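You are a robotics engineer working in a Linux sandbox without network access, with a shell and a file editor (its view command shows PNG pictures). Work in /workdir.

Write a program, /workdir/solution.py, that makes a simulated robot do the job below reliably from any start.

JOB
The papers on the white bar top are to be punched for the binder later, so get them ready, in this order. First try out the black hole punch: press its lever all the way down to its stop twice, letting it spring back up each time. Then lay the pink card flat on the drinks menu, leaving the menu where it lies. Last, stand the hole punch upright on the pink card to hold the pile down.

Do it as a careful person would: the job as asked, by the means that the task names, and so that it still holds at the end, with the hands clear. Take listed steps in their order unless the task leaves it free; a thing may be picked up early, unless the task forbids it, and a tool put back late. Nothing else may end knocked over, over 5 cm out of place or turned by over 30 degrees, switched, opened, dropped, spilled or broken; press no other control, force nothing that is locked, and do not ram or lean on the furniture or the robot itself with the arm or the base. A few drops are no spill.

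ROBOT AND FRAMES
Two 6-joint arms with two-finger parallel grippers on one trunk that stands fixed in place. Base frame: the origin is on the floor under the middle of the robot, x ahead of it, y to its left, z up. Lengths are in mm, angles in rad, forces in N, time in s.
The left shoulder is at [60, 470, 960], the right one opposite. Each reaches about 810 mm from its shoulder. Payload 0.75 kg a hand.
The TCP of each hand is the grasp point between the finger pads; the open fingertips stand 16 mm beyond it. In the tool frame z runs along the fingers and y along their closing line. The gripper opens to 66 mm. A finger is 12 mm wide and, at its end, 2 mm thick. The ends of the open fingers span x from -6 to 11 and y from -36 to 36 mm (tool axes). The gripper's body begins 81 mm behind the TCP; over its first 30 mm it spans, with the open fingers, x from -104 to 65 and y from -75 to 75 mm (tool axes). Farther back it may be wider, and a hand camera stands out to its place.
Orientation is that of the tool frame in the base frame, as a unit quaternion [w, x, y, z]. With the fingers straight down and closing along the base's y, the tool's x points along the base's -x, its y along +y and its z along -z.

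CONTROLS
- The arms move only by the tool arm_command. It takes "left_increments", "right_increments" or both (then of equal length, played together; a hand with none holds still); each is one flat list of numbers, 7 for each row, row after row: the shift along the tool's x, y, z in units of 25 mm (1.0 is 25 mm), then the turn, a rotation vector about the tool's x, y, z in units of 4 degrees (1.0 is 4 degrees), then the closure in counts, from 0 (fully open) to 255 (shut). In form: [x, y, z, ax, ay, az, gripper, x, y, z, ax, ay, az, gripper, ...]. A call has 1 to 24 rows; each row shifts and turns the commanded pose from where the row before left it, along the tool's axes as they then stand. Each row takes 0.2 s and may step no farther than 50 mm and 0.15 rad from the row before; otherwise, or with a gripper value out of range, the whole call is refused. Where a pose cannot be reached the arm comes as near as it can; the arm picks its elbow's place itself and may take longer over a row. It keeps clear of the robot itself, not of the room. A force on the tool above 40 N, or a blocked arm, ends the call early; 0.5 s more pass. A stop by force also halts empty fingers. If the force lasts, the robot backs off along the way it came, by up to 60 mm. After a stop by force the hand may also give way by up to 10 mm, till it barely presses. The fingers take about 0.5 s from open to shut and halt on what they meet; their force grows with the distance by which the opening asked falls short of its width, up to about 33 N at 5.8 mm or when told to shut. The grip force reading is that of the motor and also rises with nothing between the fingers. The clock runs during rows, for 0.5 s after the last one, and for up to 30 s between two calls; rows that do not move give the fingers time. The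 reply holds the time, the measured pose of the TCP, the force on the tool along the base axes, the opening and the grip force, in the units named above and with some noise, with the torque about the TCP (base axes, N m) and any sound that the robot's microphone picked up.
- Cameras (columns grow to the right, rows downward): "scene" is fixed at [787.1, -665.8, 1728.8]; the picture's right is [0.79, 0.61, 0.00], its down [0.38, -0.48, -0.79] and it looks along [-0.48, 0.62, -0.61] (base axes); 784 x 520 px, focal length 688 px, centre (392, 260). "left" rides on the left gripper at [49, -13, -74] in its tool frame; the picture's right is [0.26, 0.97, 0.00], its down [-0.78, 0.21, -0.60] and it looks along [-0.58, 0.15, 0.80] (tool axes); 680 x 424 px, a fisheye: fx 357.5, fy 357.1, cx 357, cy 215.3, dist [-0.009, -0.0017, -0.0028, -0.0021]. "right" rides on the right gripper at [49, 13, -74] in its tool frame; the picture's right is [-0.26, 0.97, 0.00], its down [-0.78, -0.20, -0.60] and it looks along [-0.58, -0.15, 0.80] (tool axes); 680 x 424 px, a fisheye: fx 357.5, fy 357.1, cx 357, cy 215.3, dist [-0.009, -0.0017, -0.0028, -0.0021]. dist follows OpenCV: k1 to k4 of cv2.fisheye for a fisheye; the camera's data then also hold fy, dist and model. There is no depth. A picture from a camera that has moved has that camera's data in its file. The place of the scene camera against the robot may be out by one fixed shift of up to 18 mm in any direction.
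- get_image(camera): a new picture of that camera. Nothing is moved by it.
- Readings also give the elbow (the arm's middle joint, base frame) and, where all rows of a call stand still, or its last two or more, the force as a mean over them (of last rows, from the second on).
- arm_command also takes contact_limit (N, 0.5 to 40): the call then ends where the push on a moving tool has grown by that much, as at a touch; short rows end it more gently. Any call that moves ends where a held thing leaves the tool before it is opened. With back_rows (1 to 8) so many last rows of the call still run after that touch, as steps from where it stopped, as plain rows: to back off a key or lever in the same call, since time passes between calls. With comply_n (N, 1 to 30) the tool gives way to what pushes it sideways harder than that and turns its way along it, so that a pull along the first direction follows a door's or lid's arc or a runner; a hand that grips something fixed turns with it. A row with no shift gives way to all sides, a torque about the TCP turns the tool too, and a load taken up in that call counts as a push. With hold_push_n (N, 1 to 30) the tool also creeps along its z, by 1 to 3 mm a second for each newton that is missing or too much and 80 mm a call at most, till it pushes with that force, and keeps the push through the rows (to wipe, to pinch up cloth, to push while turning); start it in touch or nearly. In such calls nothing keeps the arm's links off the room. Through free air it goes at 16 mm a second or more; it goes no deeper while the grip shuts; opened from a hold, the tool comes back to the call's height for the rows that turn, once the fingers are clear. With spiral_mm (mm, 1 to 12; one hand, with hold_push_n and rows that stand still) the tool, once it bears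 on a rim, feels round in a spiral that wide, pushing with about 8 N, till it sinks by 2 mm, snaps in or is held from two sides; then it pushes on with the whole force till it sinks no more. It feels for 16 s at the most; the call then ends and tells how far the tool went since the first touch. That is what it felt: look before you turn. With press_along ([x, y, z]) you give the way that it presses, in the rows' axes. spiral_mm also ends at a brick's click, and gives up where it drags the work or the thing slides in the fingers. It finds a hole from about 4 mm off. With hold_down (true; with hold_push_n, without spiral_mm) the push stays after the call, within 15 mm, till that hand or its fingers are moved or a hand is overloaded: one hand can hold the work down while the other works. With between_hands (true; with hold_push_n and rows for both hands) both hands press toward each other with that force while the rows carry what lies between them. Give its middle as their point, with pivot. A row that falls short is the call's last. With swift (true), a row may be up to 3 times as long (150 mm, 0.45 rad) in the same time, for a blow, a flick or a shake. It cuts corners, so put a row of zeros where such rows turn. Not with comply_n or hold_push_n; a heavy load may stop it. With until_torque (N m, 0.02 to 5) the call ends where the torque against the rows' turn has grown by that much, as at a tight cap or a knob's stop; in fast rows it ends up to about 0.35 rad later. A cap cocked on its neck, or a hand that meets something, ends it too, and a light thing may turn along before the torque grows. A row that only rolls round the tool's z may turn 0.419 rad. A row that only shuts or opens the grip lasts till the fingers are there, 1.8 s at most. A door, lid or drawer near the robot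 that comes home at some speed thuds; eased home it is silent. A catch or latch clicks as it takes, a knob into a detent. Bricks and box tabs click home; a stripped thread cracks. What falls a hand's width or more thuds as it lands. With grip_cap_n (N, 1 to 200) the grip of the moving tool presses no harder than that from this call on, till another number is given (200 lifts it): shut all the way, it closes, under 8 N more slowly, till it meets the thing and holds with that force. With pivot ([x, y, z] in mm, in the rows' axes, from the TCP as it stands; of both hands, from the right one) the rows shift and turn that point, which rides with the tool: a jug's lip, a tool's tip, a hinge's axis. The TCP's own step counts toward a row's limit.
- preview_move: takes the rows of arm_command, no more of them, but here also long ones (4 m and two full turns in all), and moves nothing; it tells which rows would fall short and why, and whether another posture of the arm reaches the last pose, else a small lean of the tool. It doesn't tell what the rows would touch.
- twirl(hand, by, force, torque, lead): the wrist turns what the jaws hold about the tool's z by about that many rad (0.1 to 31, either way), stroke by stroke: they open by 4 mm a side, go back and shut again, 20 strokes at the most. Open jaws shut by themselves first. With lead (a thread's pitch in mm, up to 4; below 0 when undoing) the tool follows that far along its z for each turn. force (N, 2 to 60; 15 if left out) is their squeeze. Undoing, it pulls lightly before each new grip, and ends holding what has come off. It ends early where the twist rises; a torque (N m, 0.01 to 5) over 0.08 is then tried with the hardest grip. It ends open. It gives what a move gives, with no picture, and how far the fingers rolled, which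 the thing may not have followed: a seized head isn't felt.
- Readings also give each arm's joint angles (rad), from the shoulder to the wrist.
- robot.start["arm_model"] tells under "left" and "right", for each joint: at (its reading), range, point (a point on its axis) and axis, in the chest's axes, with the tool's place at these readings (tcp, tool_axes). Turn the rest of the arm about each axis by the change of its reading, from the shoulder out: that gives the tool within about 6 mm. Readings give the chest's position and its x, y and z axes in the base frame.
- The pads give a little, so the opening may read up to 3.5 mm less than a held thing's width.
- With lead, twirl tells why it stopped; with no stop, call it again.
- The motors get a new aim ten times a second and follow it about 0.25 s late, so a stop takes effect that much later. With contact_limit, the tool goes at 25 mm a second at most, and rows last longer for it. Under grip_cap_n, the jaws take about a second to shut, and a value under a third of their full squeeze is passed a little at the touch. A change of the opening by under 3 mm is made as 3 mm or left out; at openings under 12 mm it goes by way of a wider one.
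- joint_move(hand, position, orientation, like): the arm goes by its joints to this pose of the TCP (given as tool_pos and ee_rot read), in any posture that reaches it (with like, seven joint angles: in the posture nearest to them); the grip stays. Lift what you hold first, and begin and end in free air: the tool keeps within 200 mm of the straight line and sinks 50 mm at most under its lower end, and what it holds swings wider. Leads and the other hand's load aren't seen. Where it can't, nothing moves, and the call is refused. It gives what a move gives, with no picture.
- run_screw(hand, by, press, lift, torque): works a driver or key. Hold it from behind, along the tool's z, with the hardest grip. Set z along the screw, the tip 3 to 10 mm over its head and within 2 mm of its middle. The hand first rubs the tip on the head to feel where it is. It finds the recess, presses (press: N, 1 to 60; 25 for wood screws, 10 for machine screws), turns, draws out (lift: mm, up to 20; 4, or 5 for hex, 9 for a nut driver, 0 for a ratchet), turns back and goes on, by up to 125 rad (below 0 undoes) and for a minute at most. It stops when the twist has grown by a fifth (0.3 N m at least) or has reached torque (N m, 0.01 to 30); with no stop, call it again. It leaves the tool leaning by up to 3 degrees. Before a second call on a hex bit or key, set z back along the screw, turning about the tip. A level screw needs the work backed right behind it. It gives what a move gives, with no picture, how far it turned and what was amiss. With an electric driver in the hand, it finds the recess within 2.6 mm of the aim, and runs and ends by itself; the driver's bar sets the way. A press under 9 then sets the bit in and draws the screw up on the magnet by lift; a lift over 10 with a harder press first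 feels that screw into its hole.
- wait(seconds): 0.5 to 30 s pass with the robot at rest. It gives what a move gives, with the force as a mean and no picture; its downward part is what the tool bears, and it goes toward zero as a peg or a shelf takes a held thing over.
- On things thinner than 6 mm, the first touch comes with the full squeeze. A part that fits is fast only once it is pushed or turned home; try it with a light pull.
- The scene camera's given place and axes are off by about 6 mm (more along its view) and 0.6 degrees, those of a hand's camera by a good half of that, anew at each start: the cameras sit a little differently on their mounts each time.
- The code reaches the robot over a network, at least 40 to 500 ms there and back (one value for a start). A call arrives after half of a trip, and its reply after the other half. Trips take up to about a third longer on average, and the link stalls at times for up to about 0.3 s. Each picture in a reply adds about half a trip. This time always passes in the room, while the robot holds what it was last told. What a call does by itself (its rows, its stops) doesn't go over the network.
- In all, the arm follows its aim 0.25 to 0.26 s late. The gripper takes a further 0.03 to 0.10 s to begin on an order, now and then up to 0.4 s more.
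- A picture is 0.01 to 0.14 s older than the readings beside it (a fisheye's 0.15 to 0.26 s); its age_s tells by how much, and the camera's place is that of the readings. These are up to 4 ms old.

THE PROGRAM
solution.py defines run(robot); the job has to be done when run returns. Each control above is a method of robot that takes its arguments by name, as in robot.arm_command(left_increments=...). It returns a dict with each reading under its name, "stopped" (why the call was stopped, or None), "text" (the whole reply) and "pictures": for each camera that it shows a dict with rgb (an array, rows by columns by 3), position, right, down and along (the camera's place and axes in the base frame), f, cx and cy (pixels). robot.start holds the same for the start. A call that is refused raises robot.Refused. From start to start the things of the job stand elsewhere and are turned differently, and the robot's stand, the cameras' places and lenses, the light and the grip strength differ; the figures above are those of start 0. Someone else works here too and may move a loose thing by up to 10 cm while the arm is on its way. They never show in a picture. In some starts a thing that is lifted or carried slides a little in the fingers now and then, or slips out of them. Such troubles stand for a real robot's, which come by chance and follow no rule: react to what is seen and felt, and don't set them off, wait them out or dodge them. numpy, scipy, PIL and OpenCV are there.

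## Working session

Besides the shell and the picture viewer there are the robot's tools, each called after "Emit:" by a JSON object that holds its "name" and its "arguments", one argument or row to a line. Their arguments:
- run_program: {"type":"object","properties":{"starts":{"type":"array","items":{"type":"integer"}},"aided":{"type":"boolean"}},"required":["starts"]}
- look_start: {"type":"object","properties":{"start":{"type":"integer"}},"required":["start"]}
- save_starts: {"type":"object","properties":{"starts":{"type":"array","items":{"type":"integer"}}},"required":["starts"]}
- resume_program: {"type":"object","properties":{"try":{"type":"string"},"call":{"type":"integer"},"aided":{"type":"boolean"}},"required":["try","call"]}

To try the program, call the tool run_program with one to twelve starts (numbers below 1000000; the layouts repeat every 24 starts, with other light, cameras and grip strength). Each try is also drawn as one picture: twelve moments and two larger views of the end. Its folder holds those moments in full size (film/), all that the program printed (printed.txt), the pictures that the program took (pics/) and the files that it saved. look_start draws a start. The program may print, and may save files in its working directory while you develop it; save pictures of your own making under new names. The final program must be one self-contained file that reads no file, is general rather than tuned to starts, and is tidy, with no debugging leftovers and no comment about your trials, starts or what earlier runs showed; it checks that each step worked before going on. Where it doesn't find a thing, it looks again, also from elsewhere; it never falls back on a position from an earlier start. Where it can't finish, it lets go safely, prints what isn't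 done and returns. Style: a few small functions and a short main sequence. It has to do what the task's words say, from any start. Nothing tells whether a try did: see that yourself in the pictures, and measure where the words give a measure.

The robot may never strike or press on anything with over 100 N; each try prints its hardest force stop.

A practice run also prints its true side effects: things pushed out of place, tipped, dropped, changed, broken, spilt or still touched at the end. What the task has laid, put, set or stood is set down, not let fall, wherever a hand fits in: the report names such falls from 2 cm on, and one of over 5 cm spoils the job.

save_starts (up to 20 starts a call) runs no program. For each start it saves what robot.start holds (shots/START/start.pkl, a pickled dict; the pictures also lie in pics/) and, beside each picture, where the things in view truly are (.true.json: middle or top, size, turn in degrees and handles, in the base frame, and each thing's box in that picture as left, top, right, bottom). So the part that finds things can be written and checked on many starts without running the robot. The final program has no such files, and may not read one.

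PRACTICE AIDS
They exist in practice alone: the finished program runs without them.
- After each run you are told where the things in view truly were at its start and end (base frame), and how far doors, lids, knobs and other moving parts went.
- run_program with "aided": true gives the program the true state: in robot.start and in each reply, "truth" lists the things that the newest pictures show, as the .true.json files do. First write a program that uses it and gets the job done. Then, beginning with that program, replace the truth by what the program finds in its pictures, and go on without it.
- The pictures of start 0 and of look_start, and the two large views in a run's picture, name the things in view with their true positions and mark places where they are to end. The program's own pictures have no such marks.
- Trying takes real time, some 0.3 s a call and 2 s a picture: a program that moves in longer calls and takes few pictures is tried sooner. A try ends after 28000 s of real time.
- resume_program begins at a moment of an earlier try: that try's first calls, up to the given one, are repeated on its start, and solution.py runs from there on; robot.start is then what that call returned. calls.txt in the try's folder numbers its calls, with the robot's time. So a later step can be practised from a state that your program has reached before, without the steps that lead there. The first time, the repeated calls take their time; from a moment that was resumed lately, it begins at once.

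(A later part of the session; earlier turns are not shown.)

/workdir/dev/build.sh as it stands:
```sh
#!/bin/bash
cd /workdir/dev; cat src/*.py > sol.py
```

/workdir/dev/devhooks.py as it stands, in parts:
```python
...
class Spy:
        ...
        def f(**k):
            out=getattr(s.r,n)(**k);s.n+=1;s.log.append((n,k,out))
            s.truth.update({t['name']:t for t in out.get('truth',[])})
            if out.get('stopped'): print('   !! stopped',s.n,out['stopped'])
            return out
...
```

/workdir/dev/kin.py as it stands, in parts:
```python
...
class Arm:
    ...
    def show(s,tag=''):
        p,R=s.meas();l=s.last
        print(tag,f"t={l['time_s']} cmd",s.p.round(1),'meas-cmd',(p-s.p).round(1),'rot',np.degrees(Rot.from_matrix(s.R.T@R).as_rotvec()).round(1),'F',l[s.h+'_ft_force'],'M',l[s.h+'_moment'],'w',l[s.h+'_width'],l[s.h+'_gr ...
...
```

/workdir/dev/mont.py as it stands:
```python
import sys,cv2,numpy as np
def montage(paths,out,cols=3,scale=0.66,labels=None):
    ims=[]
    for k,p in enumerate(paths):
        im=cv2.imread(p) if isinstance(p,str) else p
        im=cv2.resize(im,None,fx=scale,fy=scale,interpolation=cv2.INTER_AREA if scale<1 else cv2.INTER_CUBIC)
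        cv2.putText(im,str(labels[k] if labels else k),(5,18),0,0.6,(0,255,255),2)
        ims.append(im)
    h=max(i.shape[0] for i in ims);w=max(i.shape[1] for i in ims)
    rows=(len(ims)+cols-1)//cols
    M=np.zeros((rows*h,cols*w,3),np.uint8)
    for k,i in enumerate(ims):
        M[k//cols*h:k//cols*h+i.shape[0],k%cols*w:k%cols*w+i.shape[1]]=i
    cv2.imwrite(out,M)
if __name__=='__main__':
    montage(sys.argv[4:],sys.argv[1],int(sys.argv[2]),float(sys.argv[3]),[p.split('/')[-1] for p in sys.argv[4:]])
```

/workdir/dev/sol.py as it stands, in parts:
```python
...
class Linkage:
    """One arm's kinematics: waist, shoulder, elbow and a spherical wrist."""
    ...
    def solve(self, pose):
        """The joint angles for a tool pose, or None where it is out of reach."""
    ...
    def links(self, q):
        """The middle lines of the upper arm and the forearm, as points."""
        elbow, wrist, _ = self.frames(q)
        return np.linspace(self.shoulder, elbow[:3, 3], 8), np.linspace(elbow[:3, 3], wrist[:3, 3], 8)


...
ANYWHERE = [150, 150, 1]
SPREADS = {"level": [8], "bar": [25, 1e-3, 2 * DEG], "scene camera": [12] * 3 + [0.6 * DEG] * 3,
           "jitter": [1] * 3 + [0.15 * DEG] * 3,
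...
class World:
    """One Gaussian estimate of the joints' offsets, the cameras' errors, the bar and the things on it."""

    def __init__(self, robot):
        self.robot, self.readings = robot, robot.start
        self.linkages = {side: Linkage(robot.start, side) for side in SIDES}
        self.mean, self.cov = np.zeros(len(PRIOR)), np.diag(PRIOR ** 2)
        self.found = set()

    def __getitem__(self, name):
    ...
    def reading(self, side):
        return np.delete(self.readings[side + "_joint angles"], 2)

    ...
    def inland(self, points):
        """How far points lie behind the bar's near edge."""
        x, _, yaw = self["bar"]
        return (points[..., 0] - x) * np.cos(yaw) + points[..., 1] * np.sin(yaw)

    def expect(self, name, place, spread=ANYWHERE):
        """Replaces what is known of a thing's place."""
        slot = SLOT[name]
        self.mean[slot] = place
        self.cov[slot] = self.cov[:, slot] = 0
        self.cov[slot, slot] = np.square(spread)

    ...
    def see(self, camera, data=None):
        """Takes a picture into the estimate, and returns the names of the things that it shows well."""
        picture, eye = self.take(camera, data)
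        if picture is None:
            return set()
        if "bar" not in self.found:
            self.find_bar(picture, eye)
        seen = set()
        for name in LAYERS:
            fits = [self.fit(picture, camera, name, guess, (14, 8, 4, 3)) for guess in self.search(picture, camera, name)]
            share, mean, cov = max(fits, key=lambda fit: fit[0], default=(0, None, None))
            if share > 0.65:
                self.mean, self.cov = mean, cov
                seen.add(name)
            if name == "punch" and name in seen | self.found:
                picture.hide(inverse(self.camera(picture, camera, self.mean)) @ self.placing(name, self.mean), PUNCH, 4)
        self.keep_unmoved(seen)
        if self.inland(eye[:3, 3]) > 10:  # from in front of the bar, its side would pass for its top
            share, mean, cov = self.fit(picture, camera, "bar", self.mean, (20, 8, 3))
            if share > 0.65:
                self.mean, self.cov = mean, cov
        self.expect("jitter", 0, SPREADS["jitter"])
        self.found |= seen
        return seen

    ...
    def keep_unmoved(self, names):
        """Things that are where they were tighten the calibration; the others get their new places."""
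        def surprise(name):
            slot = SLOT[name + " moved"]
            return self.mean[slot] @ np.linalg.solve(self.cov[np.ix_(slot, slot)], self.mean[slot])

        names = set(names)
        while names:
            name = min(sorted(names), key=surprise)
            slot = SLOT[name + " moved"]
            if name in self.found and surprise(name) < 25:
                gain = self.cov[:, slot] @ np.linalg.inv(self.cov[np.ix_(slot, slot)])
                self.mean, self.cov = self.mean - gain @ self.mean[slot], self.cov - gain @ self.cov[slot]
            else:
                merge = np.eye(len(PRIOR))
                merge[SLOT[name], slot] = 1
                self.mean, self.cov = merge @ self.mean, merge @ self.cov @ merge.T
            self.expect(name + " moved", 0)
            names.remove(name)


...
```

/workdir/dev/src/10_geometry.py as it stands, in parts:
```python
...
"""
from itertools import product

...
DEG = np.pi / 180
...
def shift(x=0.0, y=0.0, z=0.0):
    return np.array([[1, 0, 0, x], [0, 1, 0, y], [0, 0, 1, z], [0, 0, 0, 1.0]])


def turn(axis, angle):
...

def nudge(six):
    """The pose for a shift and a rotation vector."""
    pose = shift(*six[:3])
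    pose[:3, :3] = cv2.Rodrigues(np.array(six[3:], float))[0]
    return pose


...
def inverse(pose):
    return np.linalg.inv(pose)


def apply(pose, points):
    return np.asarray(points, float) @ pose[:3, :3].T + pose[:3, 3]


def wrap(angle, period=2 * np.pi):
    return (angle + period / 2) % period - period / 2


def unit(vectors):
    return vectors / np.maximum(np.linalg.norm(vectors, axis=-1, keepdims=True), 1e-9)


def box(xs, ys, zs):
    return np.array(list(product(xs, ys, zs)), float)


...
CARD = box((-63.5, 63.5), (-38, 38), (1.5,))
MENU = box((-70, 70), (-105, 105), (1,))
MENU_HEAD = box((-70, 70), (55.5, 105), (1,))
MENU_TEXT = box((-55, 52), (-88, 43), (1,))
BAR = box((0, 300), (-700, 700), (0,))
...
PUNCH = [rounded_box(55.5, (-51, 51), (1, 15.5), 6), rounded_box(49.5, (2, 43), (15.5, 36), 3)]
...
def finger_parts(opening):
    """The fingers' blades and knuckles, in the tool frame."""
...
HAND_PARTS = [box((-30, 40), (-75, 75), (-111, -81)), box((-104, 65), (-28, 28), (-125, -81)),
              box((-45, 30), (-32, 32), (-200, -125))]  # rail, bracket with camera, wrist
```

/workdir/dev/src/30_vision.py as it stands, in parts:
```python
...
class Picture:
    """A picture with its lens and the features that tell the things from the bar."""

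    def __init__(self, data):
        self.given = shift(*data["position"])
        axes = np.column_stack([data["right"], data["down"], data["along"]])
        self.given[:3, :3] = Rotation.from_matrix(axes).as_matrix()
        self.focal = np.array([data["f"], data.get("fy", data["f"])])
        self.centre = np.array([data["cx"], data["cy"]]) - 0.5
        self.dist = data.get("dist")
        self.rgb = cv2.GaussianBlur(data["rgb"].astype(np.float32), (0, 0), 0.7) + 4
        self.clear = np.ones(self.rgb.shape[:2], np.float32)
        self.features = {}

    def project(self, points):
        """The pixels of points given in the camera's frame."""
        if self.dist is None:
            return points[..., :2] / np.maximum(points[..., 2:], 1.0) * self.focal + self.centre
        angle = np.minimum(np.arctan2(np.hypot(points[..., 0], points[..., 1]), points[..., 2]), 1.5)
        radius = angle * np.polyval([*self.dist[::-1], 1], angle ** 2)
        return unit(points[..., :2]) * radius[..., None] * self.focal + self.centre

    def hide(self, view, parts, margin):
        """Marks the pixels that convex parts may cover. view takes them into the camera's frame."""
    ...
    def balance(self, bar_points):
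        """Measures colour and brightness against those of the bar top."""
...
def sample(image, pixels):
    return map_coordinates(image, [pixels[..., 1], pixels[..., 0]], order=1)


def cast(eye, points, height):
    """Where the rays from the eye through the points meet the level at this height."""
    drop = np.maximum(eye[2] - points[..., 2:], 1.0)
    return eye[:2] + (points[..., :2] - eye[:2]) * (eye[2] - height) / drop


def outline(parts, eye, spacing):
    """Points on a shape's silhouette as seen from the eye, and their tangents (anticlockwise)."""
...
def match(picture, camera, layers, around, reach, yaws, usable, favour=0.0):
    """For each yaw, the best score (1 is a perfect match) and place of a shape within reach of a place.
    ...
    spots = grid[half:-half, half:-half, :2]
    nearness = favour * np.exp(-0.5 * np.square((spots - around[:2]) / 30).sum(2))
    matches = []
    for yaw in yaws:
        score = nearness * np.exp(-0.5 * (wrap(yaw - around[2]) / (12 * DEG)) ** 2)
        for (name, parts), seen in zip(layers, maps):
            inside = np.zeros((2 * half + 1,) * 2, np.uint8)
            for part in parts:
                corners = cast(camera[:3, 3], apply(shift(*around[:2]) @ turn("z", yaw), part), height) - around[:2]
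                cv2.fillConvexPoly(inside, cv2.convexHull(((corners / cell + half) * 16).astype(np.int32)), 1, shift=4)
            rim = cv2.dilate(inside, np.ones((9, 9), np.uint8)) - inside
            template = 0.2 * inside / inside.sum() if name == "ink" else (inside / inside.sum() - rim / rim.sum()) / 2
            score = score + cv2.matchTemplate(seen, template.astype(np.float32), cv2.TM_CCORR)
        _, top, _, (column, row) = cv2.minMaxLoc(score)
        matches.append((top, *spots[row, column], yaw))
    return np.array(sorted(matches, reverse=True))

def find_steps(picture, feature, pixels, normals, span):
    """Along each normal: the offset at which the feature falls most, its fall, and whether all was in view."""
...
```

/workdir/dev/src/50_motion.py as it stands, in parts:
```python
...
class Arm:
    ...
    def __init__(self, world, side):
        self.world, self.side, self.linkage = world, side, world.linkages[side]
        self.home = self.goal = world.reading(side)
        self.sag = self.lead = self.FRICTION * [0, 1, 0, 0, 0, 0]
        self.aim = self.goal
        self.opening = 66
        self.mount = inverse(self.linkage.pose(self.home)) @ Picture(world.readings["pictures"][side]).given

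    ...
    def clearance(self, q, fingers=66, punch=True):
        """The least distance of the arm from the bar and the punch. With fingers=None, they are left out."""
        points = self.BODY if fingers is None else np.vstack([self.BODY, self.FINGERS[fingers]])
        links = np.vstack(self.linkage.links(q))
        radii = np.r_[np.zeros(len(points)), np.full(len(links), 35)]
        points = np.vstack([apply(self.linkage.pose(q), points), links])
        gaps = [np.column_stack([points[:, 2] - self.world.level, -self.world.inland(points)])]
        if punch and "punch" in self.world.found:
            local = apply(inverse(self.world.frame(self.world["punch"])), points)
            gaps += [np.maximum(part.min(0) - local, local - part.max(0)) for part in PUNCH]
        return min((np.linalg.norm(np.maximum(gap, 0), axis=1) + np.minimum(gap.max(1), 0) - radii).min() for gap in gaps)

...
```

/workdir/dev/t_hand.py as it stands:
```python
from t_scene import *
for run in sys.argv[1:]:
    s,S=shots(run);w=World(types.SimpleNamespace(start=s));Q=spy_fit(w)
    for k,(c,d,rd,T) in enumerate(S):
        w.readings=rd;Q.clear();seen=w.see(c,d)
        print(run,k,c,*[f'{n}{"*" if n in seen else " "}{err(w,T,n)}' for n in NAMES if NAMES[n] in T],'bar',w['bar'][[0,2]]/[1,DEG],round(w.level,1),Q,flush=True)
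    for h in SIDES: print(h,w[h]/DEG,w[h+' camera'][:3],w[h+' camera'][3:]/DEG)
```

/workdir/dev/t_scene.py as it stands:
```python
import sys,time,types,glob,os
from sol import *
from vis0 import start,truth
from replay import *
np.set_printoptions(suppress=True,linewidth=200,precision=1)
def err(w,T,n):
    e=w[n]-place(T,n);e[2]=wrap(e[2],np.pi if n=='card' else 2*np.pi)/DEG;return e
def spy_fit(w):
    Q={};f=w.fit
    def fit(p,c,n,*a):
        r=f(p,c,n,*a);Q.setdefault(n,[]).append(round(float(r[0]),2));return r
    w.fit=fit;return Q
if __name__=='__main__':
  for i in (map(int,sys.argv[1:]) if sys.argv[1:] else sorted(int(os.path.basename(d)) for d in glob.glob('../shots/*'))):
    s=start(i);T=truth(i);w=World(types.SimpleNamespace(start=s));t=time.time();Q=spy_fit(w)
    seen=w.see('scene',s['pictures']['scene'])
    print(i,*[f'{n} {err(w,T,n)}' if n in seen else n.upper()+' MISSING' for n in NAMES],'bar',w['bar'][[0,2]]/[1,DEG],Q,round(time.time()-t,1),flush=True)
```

```bash
cd /workdir/dev; cat > src/40_world.py <<'EOF'


# ---------------------------------------------------------------------------------------- estimate

SIDES = ("left", "right")
BAR_LEVEL = 1035.0
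LAYERS = {"punch": [("dark", PUNCH)], "card": [("pink", [CARD])], "menu": [("pink", [MENU_HEAD]), ("ink", [MENU_TEXT])]}
EDGES = {"punch": [("shade", PUNCH, 0.15)], "card": [("pink", [CARD], 0.25)], "bar": [("light", [BAR], 0.2)],
         "menu": [("pink", [MENU_HEAD], 0.25), ("light", [MENU], 0.04)]}  # feature, parts, least step
SLACK = {"punch": 1.1, "card": 0.3, "menu": 0.3, "bar": 1.0}  # how far a true outline may lie from its shape's
ANYWHERE = [150, 150, 1]
SPREADS = {"level": [2], "bar": [25, 1e-3, 2 * DEG], "scene camera": [12] * 3 + [0.6 * DEG] * 3,
           "jitter": [1] * 3 + [0.15 * DEG] * 3,
           **{side: np.array([0.8, 0.8, 1, 2, 2, 2]) * DEG for side in SIDES},
           **{side + " camera": [3.5] * 3 + [0.3 * DEG] * 3 for side in SIDES},
           **{name + suffix: ANYWHERE for name in LAYERS for suffix in ("", " moved")}}
SLOT = {name: np.arange(end - len(spread), end) for (name, spread), end in
        zip(SPREADS.items(), np.cumsum([len(spread) for spread in SPREADS.values()]))}
PRIOR = np.concatenate(list(SPREADS.values())).astype(float)
Fit = namedtuple("Fit", "share cover mean cov")  # share of the outline in view that fits, share of it in view


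class World:
    """One Gaussian estimate of the joints' offsets, the cameras' errors, the bar and the things on it."""

    def __init__(self, robot):
        self.robot, self.readings = robot, robot.start
        self.linkages = {side: Linkage(robot.start, side) for side in SIDES}
        self.mean, self.cov = np.zeros(len(PRIOR)), np.diag(PRIOR ** 2)
        self.found = set()

    def __getitem__(self, name):
        return self.mean[SLOT[name]]

    @property
    def level(self):
        return BAR_LEVEL + self["level"][0]

    def reading(self, side):
        return np.delete(self.readings[side + "_joint angles"], 2)

    def joints(self, side):
        return self.reading(side) + self[side]

    def tool(self, side):
        return self.linkages[side].pose(self.joints(side))

    def frame(self, name):
        return shift(z=self.level) @ placed(self[name])

    def inland(self, points):
        """How far points lie behind the bar's near edge."""
        x, _, yaw = self["bar"]
        return (points[..., 0] - x) * np.cos(yaw) + points[..., 1] * np.sin(yaw)

    def expect(self, name, place, spread=ANYWHERE):
        """Replaces what is known of a thing's place."""
        slot = SLOT[name]
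        self.mean[slot] = place
        self.cov[slot] = self.cov[:, slot] = 0
        self.cov[slot, slot] = np.square(spread)

    def camera(self, picture, mean):
        """A picture's true camera pose, with the bar's level as height zero."""
        pose, name = picture.given, picture.name
        if name in SIDES:
            linkage, q = self.linkages[name], self.reading(name)
            pose = linkage.pose(q + mean[SLOT[name]]) @ inverse(linkage.pose(q)) @ pose @ nudge(mean[SLOT["jitter"]])
        return shift(z=-BAR_LEVEL - mean[SLOT["level"]][0]) @ pose @ nudge(mean[SLOT[name + " camera"]])

    def view(self, picture, name, mean):
        """The pose of a thing in a picture's camera frame."""
        place = mean[SLOT[name]] + (mean[SLOT[name + " moved"]] if name in LAYERS else 0)
        return inverse(self.camera(picture, mean)) @ placed(place)

    def take(self, camera):
        """A picture with the robot blanked out, or None if it shows too little of the bar."""
        picture = Picture(self.robot.get_image(camera=camera), camera)
        back = inverse(self.camera(picture, self.mean))
        for side in SIDES:
            parts = finger_parts(self.readings[side + "_width"]) + (HAND_PARTS if side != camera else [])
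            parts = [apply(self.tool(side), part) for part in parts]
            if side != camera:
                parts += [(link[[0, -1], None] + box(*[(-30, 30)] * 3)).reshape(-1, 3)
                          for link in self.linkages[side].links(self.joints(side))]
            picture.hide(back @ shift(z=-self.level), parts, 14 if side == camera else 6)
        return picture if picture.balance(apply(back, box(range(400, 760, 15), range(-600, 600, 15), (0,)))) else None

    def see(self, camera):
        """Takes a picture into the estimate, and returns the names of the things that it shows well."""
        picture, seen = self.take(camera), set()
        if picture is None:
            return seen
        if "bar" not in self.found:
            self.find_bar(picture)
        for name in LAYERS:
            if self.locate(picture, name):
                seen.add(name)
            if name == "punch" and name in seen | self.found:
                picture.hide(self.view(picture, name, self.mean), PUNCH, 4)
        self.keep_unmoved(seen)
        if self.inland(self.camera(picture, self.mean)[:3, 3]) > 10:  # from in front, the bar's side passes for its top
            fit = self.fit(picture, "bar", self.mean)
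            if fit.share > 0.65:
                self.mean, self.cov = fit.mean, fit.cov
        self.expect("jitter", 0, SPREADS["jitter"])
        self.found |= seen
        return seen

    def find_bar(self, picture):
        xs, back = np.arange(200, 520, 3.0), inverse(self.camera(picture, self.mean))
        pixels = picture.project(apply(back, box(xs, range(-500, 500, 10), (0,)))).reshape(len(xs), -1, 2)
        known = sample(picture.clear, pixels)
        dark = (sample(picture.features["dark"], pixels) * known).sum(1) > 0.6 * known.sum(1)
        self.mean[SLOT["bar"][0]] = xs[dark].max(initial=xs[0])
        self.found.add("bar")

    def over_bar(self, picture, points):
        """Whether the bar top lies behind these points, so that a dark thing there stands out."""
        depth = self.inland(cast(self.camera(picture, self.mean)[:3, 3], points, 0))
        return (depth > 6) & (depth < 640)

    def locate(self, picture, name):
        """Takes in the best fit of a thing. A glimpse may confirm its place, but not give it a new one."""
        def merit(fit):
            moved = fit.mean[SLOT[name + " moved"]]
            same = name in self.found and np.hypot(*moved[:2]) < 20 and abs(moved[2]) < 10 * DEG
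            enough = fit.share > 0.65 and fit.cover > (0.25 if same else 0.45)
            return enough * (fit.share + 0.2 * fit.cover + 0.1 * same)

        best = max((self.fit(picture, name, guess) for guess in self.search(picture, name)), key=merit, default=None)
        if best is None or not merit(best):
            return False
        self.mean, self.cov = best.mean, best.cov
        return True

    def search(self, picture, name):
        """Guesses of the estimate with a thing where the picture may show it: near where it was, or else anywhere."""
        def matches(around, reach, yaws, favour=0.0):
            return match(picture, eye, LAYERS[name], np.array(around), reach, around[2] + yaws * DEG,
                         lambda points: self.over_bar(picture, points) if name == "punch" else 1, favour)

        eye, half = self.camera(picture, self.mean), 90 if name == "card" else 180
        if name in self.found:
            if unit(eye[:3, 3] - [*self[name][:2], 0])[2] < 0.35:  # too flat a view
                return []
            rough = matches(self[name], (140, 140), np.arange(-half, half, 6), 0.08)
        else:
            place = matches((self["bar"][0] + 180, 0, 0), (230, 600), np.arange(-half, half, 15))[0, 1:]
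            rough = matches(place, (60, 60), np.arange(-half, half, 6))
        rough, guesses = rough[rough[:, 0] > max(0.3, rough[0, 0] - 0.2)], []
        while len(rough) and len(guesses) < (5 if name == "punch" else 1):
            place = matches(rough[0, 1:], (9, 9), np.arange(-6, 7, 2))[0, 1:]
            rough = rough[np.abs(wrap(rough[:, 3] - place[2])) > 40 * DEG]
            guesses.append(self.mean.copy())
            guesses[-1][SLOT[name + " moved"]] = place - self[name]
        return guesses

    def edges(self, picture, name, mean, span):
        """A thing's outline as the picture shows it: rows of point, pixel and normal; how many could show; of how many."""
        view, rows, total = self.view(picture, name, mean), [], 0
        for feature, parts, least in EDGES[name]:
            points, tangents = outline(parts, inverse(view)[:3, 3], 7)
            pixels = picture.project(apply(view, points))
            normals = unit(picture.project(apply(view, points + tangents)) - pixels) @ [[0, 1], [-1, 0]]
            offsets, steps, clear = find_steps(picture, feature, pixels, normals, span)
            if name == "punch":
                clear &= self.over_bar(picture, apply(self.camera(picture, mean) @ view, points))
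            elif feature == "light":
                clear &= points[:, 0] == 0 if name == "bar" else (points[:, 1] < MENU_HEAD[0, 1] - 5) & (steps > least)
            rows.append(np.column_stack([points, pixels + normals * offsets[:, None], normals, steps > least])[clear])
            total += len(points) * (feature != "light")
        rows = np.vstack(rows)
        return rows[rows[:, 7] > 0, :7], len(rows), max(total, 1)

    def fit(self, picture, name, guess):
        """The estimate that fits a thing's outline to the picture, starting from a guess."""
        def misses(state):
            pixels = picture.project(apply(self.view(picture, name, state), rows[:, :3]))
            return ((pixels - rows[:, 3:5]) * rows[:, 5:]).sum(1)

        mean, steps = guess, np.diag(np.minimum(PRIOR, 1) * 1e-4)
        prior = np.linalg.inv(self.cov / np.outer(PRIOR, PRIOR)) / np.outer(PRIOR, PRIOR)
        noise = 1.5 * np.hypot(1, SLACK[name] * picture.focal[0] / np.linalg.norm(self.view(picture, name, guess)[:3, 3]))
        for span in (15, 9, 2.5 * noise, 2 * noise):
            rows, in_view, total = self.edges(picture, name, mean, span)
            miss, start = misses(mean), mean
            slope = np.column_stack([(misses(mean + step) - miss) / step.max() for step in steps])
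            for _ in range(4):
                weight = 1 / (1 + (3 * (miss + slope @ (mean - start)) / span) ** 2) / noise ** 2
                cov = np.linalg.inv(prior + slope.T * weight @ slope)
                mean = start + cov @ (prior @ (guess - start) - slope.T * weight @ miss)
        share = np.exp(-(misses(mean) / noise) ** 4).sum() / max(in_view, 20)
        return Fit(share, in_view / total, mean, (cov + cov.T) / 2)

    def keep_unmoved(self, names):
        """Things that are where they were tighten the calibration; the others get their new places."""
        def surprise(name):
            slot = SLOT[name + " moved"]
            return self.mean[slot] @ np.linalg.solve(self.cov[np.ix_(slot, slot)], self.mean[slot])

        names = sorted(names)
        while names:
            name = min(names, key=surprise)
            slot = SLOT[name + " moved"]
            if name in self.found and surprise(name) < 25:
                gain = self.cov[:, slot] @ np.linalg.inv(self.cov[np.ix_(slot, slot)])
                self.mean, self.cov = self.mean - gain @ self.mean[slot], self.cov - gain @ self.cov[slot]
            else:
                merge = np.eye(len(PRIOR))
                merge[SLOT[name], slot] = 1
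                self.mean, self.cov = merge @ self.mean, merge @ self.cov @ merge.T
            self.expect(name + " moved", 0)
            names.remove(name)
EOF
python - <<'EOF'
p='src/10_geometry.py';s=open(p).read()
s=s.replace("from itertools import product","from collections import namedtuple\nfrom itertools import product")
s=s.replace('''def nudge(six):''','''def placed(place):
    return shift(place[0], place[1]) @ turn("z", place[2])


def nudge(six):''')
open(p,'w').write(s)
p='src/30_vision.py';s=open(p).read()
s=s.replace('''    def __init__(self, data):
        self.given''','''    def __init__(self, reply, name):
        self.name, data = name, reply["pictures"][name]
        self.given''')
s=s.replace('apply(shift(*around[:2]) @ turn("z", yaw), part)','apply(placed([*around[:2], yaw]), part)')
open(p,'w').write(s)
p='src/50_motion.py';s=open(p).read()
s=s.replace('Picture(world.readings["pictures"][side])','Picture(world.readings, side)').replace('self.world.frame(self.world["punch"])','self.world.frame("punch")')
open(p,'w').write(s)
p='t_scene.py';s=open(p).read()
s=s.replace("def fit(p,c,n,*a):\n        r=f(p,c,n,*a);Q.setdefault(n,[]).append(round(float(r[0]),2));return r","def fit(p,n,*a):\n        r=f(p,n,*a);Q[n[0]]=Q.get(n[0],'')+f'{100*r[0]:.0f}/{min(100*r[1],99):.0f} ';return r")
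s=s.replace("w.see('scene',s['pictures']['scene'])","show(w,'scene',s['pictures']['scene'])").replace("if __name__","def show(w,c,d):\n    w.robot.get_image=lambda camera:{'pictures':{c:d}};return w.see(c)\nif __name__")
open(p,'w').write(s)
p='t_hand.py';s=open(p).read()
s=s.replace("w.see(c,d)","show(w,c,d)").replace("print(run,k,c,","print(k,c[0],").replace("'{n}{","'{n[0]}{").replace("round(w.level,1),Q,","round(w.level,1),*[a+':'+b for a,b in Q.items()],")
open(p,'w').write(s)
EOF
./build.sh; export OMP_NUM_THREADS=1 OPENBLAS_NUM_THREADS=1; python t_scene.py | awk '/MISSING/ || $0 ~ /^(8|11|13|18|22) /'; python t_hand.py 005_start8 | head -9; python t_hand.py 004_start17
```

```text
8 punch [11.7  1.1  0.5] card [10.8  1.4 -0.4] menu [11.3  1.7  0.3] bar [343.9   0.1] {'p': '65/55 63/66 90/53 21/64 48/55 ', 'c': '99/99 ', 'm': '98/99 ', 'b': '82/99 '} 0.8
11 punch [-2.   1.5  0.7] card [-0.9  2.6  0.6] menu [-2.2  1.8 -0.2] bar [329.1   0.3] {'p': '64/68 90/78 68/57 72/70 18/86 ', 'c': '100/99 ', 'm': '100/99 ', 'b': '95/99 '} 0.7
13 punch [ 1.  -3.3  0.1] card [ 8.3 -1.6 -0.2] menu [ 9.1 -1.3 -0.2] bar [340.6   0.1] {'p': '82/87 61/72 58/76 48/99 40/78 ', 'c': '100/99 ', 'm': '100/99 ', 'b': '100/99 '} 0.7
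18 punch [6.5 5.3 1.7] card [ 8.9 10.9 -0.3] menu [8.7 9.6 0.4] bar [386.   0.] {'p': '84/81 52/87 23/61 ', 'c': '100/99 ', 'm': '99/99 '} 0.6
22 punch [7.2 0.5 1.3] card [8.  7.5 0.2] menu [8.8 5.8 0. ] bar [341.   0.] {'p': '47/92 80/83 ', 'c': '100/99 ', 'm': '100/99 '} 0.6
0 s p*[11.7  1.1  0.5] c*[10.8  1.4 -0.4] m*[11.3  1.7  0.3] bar [343.9   0.1] 1035.2 p:65/55 63/66 90/53 21/64 48/55  c:99/99  m:98/99  b:82/99 
1 l p [10.   3.6  0.4] c [ 9.   3.7 -0.4] m*[9.7 4.  0.3] bar [341.7   0.1] 1035.5 m:99/99  b:90/99 
2 l p [11.4  4.4  0.6] c [11.5  4.5 -0.3] m*[11.6  4.8  0.4] bar [343.7   0.2] 1035.4 m:99/99 
3 l p [7.7 1.6 0.9] c [10.6  1.8  0. ] m*[9.1 2.1 0.8] bar [341.7   0.6] 1035.2 m:97/89 
4 l p [7.1 3.2 0.9] c*[10.7  3.8  0.1] m*[8.7 3.6 0.6] bar [341.3   0.7] 1034.9 c:100/99  m:99/99 
5 l p [6.8 2.7 0.9] c*[11.   3.2  0.2] m*[8.7 3.  0.5] bar [341.1   0.7] 1035.1 c:90/31  m:99/99  b:100/99 
6 l p [6.8 2.7 0.9] c [11.   3.2  0.2] m [8.7 3.  0.5] bar [341.1   0.7] 1035.1
7 l p [6.8 2.7 0.9] c [11.   3.2  0.2] m [8.7 3.  0.5] bar [341.1   0.7] 1035.1
8 l p [6.8 2.7 0.9] c [11.   3.2  0.2] m [8.7 3.  0.5] bar [341.1   0.7] 1035.1
0 s p*[-19.7  -4.6   0.3] c*[-15.1  -1.3   0.2] m*[-17.7  -2.8   0.8] bar [308.   0.] 1035.4 p:97/99 29/99 50/99 53/99 27/99  c:100/99  m:97/99 
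1 r p [-3.2 -8.7  0.2] c*[ 0.7 -5.5  0. ] m*[-1.6 -6.9  0.6] bar [308.   0.] 1035.8 c:100/78  m:99/99  b:0/0 
2 r p [-2.6 -9.   0.2] c*[ 1.2 -5.7  0. ] m*[-1.  -7.1  0.6] bar [308.   0.] 1035.8 c:100/83  m:99/99  b:0/0 
3 r p [-2.4 -0.9 -0.4] c*[-1.4  0.4 -0.5] m*[-2.1  0.1 -0. ] bar [308.   0.] 1035.2 c:100/55  m:99/99  b:0/0 
4 r p [-2.  -0.9 -0.4] c*[-1.1  0.4 -0.5] m*[-1.7  0.1 -0. ] bar [308.   0.] 1035.1 c:100/99  m:97/99  b:25/99 
5 r p*[-2.  -0.  -0.3] c*[-1.7  1.6 -0.4] m*[-2.3  1.2  0.1] bar [308.   0.] 1035.3 p:93/92  c:100/66  m:99/99  b:0/99 
6 r p [ 0.1  0.7 -0.4] c*[-0.1  1.8 -0.5] m*[-0.4  1.8 -0. ] bar [291.    0.1] 1034.8 c:100/84  m:99/99  b:85/99 
7 r p*[ 0.4  0.8 -0.5] c*[ 0.4  1.7 -0.5] m*[ 0.2  1.8 -0. ] bar [292.2  -0.1] 1034.6 p:100/43 30/62 36/58 27/61 17/55  c:100/67  m:99/99  b:74/99 
8 r p [ 0.1  0.3 -0.4] c*[ 0.1  1.1 -0.5] m*[-0.   1.2  0. ] bar [291.9  -0. ] 1034.6 c:100/69  m:99/99  b:0/0 
9 r p [ 0.1  0.3 -0.4] c*[ 0.1  1.1 -0.5] m*[0.  1.2 0. ] bar [292.   -0.1] 1034.7 c:100/81  m:100/99  b:0/0 
10 r p [ 0.6  0.8 -0.4] c*[ 0.5  1.5 -0.5] m*[ 0.4  1.7 -0. ] bar [292.4  -0.1] 1034.6 c:99/99  m:97/99  b:0/99 
11 r p [ 0.7  0.6 -0.4] c*[ 0.6  1.4 -0.5] m*[0.6 1.5 0. ] bar [292.6  -0.1] 1034.8 c:100/95  m:99/99  b:0/0 
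12 r p [ 0.7  0.7 -0.4] c*[ 0.5  1.4 -0.5] m*[ 0.5  1.6 -0. ] bar [292.6  -0.1] 1034.8 c:100/86  m:99/99  b:0/0 
13 l p*[ 3.5 -2.4 -0.9] c [ 1.8 -2.6 -0.8] m*[ 2.8 -1.8 -0.3] bar [295.   -0.4] 1035.6 p:95/55 50/67 57/77 53/62 21/66  m:95/99  b:10/99 
14 l p [ 6.7 -4.4 -1.3] c*[ 3.3 -5.5 -1.2] m*[ 5.2 -4.1 -0.6] bar [297.6  -0.7] 1035.7 p:37/69 12/66 18/62 40/69 22/64  c:98/41  m:99/99  b:12/99 
15 l p*[ 7.  -5.4 -1.7] c [ 3.3 -6.3 -1.2] m*[ 5.3 -4.9 -0.7] bar [297.8  -0.7] 1036.2 p:88/84 41/90 62/80  m:93/99  b:6/99 
16 l p*[ 6.2 -5.1 -1.7] c*[ 3.  -5.5 -1.1] m*[ 4.8 -4.2 -0.6] bar [297.2  -0.6] 1036.1 p:75/68 42/79 51/73 47/78  c:98/78  m:95/99  b:0/99 
17 l p*[ 6.2 -6.  -1.5] c [ 3.  -6.5 -1.1] m*[ 4.8 -5.3 -0.6] bar [297.3  -0.6] 1036.8 p:88/76 41/83 24/87 39/83  m:99/99  b:44/99 
18 l p*[ 6.3 -6.  -1.4] c [ 3.1 -6.7 -1.2] m*[ 5.  -5.4 -0.6] bar [297.4  -0.7] 1036.8 p:89/72 30/72 30/89  m:98/99  b:0/99 
19 l p*[ 5.5 -5.6 -1.2] c*[ 2.8 -6.  -1.1] m*[ 4.4 -4.8 -0.5] bar [296.9  -0.6] 1036.7 p:93/72 37/93 34/72 23/79  c:99/79  m:83/99  b:13/99 
20 l p*[ 5.1 -5.7 -1.2] c [ 2.6 -6.  -1. ] m*[ 4.2 -4.9 -0.5] bar [296.7  -0.5] 1036.9 p:99/75 47/82 53/73 16/64 54/67  m:94/99  b:0/99 
21 l p*[ 5.3 -6.2 -1.2] c [ 2.7 -6.5 -1. ] m*[ 4.3 -5.3 -0.5] bar [296.8  -0.5] 1037.1 p:91/77  m:99/99  b:0/99 
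22 l p*[ 4.5 -6.5 -1.2] c [ 2.4 -6.5 -1. ] m*[ 3.7 -5.5 -0.4] bar [296.3  -0.5] 1037.5 p:97/72 53/72 45/85  m:100/99  b:0/99 
23 l p*[ 4.6 -6.7 -1.2] c [ 2.4 -6.7 -1. ] m*[ 3.7 -5.7 -0.4] bar [296.3  -0.5] 1037.6 p:92/71 20/89  m:97/99  b:0/99 
24 l p*[ 4.  -5.5 -1. ] c*[ 1.9 -5.4 -0.9] m*[ 3.1 -4.5 -0.4] bar [295.5  -0.4] 1037.4 p:81/72 37/69 38/62  c:94/79  m:93/99  b:0/0 
left [-0.4 -0.3  0.3  1.6 -1.4  0.3] [ 1.2 -1.3  8.1] [ 0.1 -0.2 -0.2]
right [ 0.5 -0.1  0.3 -2.3 -1.4 -1.5] [ 0.3 -3.1 -2.9] [-0.  -0.1 -0.1]Traceback (most recent call last):
  File "/workdir/dev/t_hand.py", line 6, in <module>
    print(k,c[0],*[f'{n[0]}{"*" if n in seen else " "}{err(w,T,n)}' for n in NAMES if NAMES[n] in T],'bar',w['bar'][[0,2]]/[1,DEG],round(w.level,1),*[a+':'+b for a,b in Q.items()],flush=True)
    ~~~~~^^^^^^^^^^^^^^^^^^^^^^^^^^^^^^^^^^^^^^^^^^^^^^^^^^^^^^^^^^^^^^^^^^^^^^^^^^^^^^^^^^^^^^^^^^^^^^^^^^^^^^^^^^^^^^^^^^^^^^^^^^^^^^^^^^^^^^^^^^^^^^^^^^^^^^^^^^^^^^^^^^^^^^^^^^^^^^^^^^^^^^
BrokenPipeError: [Errno 32] Broken pipe
Exception ignored on flushing sys.stdout:
BrokenPipeError: [Errno 32] Broken pipe
```

```bash
cd /workdir/dev; cat > fitfinger.py <<'EOF'
from sol import *
from vis0 import start
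from mont import montage
from scipy.optimize import least_squares
np.set_printoptions(suppress=True,linewidth=200,precision=1)
names='x0 x1 t X0 X1 T'.split();x0=np.array([-6,6,2.5,-9,15,20.])
def model(x):
    a,b,t,A,B,T=x
    return [np.vstack([box((a,b),(s*33,s*(33+t)),(16,)),box((A,B),(s*33,s*(33+T)),(-24,))]) for s in (-1,1)]
D=[]
for i in range(40):
    s=start(i)
    for h in SIDES:
        p=Picture(s,h);L=Linkage(s,h);q=s[h+'_ee_rot'];G=shift(*s[h+'_tool_pos']);G[:3,:3]=Rotation.from_quat([*q[1:],q[0]]).as_matrix()
        M=inverse(G)@p.given;p.hide(inverse(M),finger_parts(66),14)
        if not p.balance(apply(inverse(shift(z=-1035)@p.given),box(range(400,760,15),range(-600,600,15),(0,)))): continue
        p.clear[:]=1;D.append((i,h,p,M))
def pts(x,M):
    P=[];T=[]
    for f in model(x):
        p,t=outline([apply(turn('y',np.pi)@shift(z=-16),f)],apply(turn('y',np.pi)@shift(z=-16),M[:3,3]),2.5);B=inverse(turn('y',np.pi)@shift(z=-16))
        p=apply(B,p);t=t@B[:3,:3].T;k=p[:,2]>-14;P.append(p[k]);T.append(t[k])
    return np.vstack(P),np.vstack(T)
def measure(x,j,span):
    i,h,p,M=D[j];vw=inverse(M@shift(*J[j]));P,T=pts(x,M);px=p.project(apply(vw,P));n=unit(p.project(apply(vw,P+T))-px)@[[0,1],[-1,0]]
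    off,st,cl=find_steps(p,'shade',px,n,span);return (px+n*off[:,None])[cl&(st>.25)]
def res(m,j,t,E):
    i,h,p,M=D[j];vw=inverse(M@shift(*t))
    H=[cv2.convexHull(p.project(apply(vw,np.linspace(q[:,None],q[None],7).reshape(-1,3))).astype(np.float32)) for q in m]
    return np.array([max(cv2.pointPolygonTest(h,tuple(a),True) for h in H) for a in E.astype(float)])
J=np.zeros((len(D),3));x=x0.copy()
for span in (30,16,9,6,4,4):
    E=[measure(x,j,span) for j in range(len(D))];use=[j for j in range(len(D)) if len(E[j])>30];m=model(x)
    for j in use: J[j]=least_squares(lambda t:np.r_[res(m,j,t-20,E[j]),(t-20)/4],J[j]+20,loss='cauchy',f_scale=span/4,diff_step=.005,max_nfev=8).x-20
    Rm=np.mean([D[j][3][:3,:3]@J[j] for j in use],0)
    def f(x):
        m=model(x-100);return np.concatenate([res(m,j,J[j],E[j]) for j in use]+[(x-100-x0)/2])
    r=least_squares(f,x+100,loss='cauchy',f_scale=span/4,diff_step=.001,max_nfev=6);x=r.x-100
    print(span,len(use),dict(zip(names,x.round(1).tolist())),np.median(abs(r.fun)).round(2),(abs(r.fun)<1.5).mean().round(2),'mean(tool)',Rm,'sd',J[use].std(0),flush=True)
ims=[]
for j in list(range(0,len(D),7))[:12]:
    i,h,p,M=D[j];im=np.clip(p.rgb[...,::-1],0,255).astype(np.uint8).copy();P,T=pts(x,M)
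    for u in p.project(apply(inverse(M@shift(*J[j])),P)): cv2.circle(im,tuple(u.round().astype(int)),1,(0,255,0),-1)
    ims.append(im[40:330,100:620])
montage(ims,'/tmp/p.png',3,1)
for h in SIDES: print(h,np.mean([D[j][3][:3,:3]@J[j] for j in use if D[j][1]==h],0),[sum(D[j][1]==h for j in use)])
EOF
export OMP_NUM_THREADS=1; time python fitfinger.py
```

```text
30 76 {'x0': -4.1, 'x1': 6.7, 't': 0.8, 'X0': -10.3, 'X1': 14.5, 'T': 19.3} 0.56 0.81 mean(tool) [-2.2  0.2  2.2] sd [2.  2.3 4.5]
16 76 {'x0': -3.8, 'x1': 6.7, 't': 0.6, 'X0': -10.1, 'X1': 14.8, 'T': 18.2} 0.46 0.85 mean(tool) [-2.   0.2  1.5] sd [2.  2.4 4.5]
9 76 {'x0': -3.6, 'x1': 6.8, 't': 0.5, 'X0': -10.0, 'X1': 14.8, 'T': 18.0} 0.42 0.86 mean(tool) [-1.9  0.2  1.2] sd [2.  2.3 4.5]
6 76 {'x0': -3.4, 'x1': 6.8, 't': 0.5, 'X0': -10.2, 'X1': 14.8, 'T': 17.9} 0.38 0.86 mean(tool) [-1.9  0.2  1.1] sd [2.  2.3 4.6]
4 76 {'x0': -3.3, 'x1': 6.8, 't': 0.5, 'X0': -10.4, 'X1': 14.9, 'T': 17.8} 0.31 0.86 mean(tool) [-1.9  0.2  1. ] sd [2.  2.3 4.6]
4 76 {'x0': -3.3, 'x1': 6.8, 't': 0.5, 'X0': -10.4, 'X1': 14.9, 'T': 17.9} 0.3 0.86 mean(tool) [-1.9  0.2  1. ] sd [2.  2.3 4.6]
left [-1.7  0.8  1.7] [38]
right [-2.  -0.4  0.4] [38]
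real	0m14.101s
user	0m12.996s
sys	0m1.079s
```

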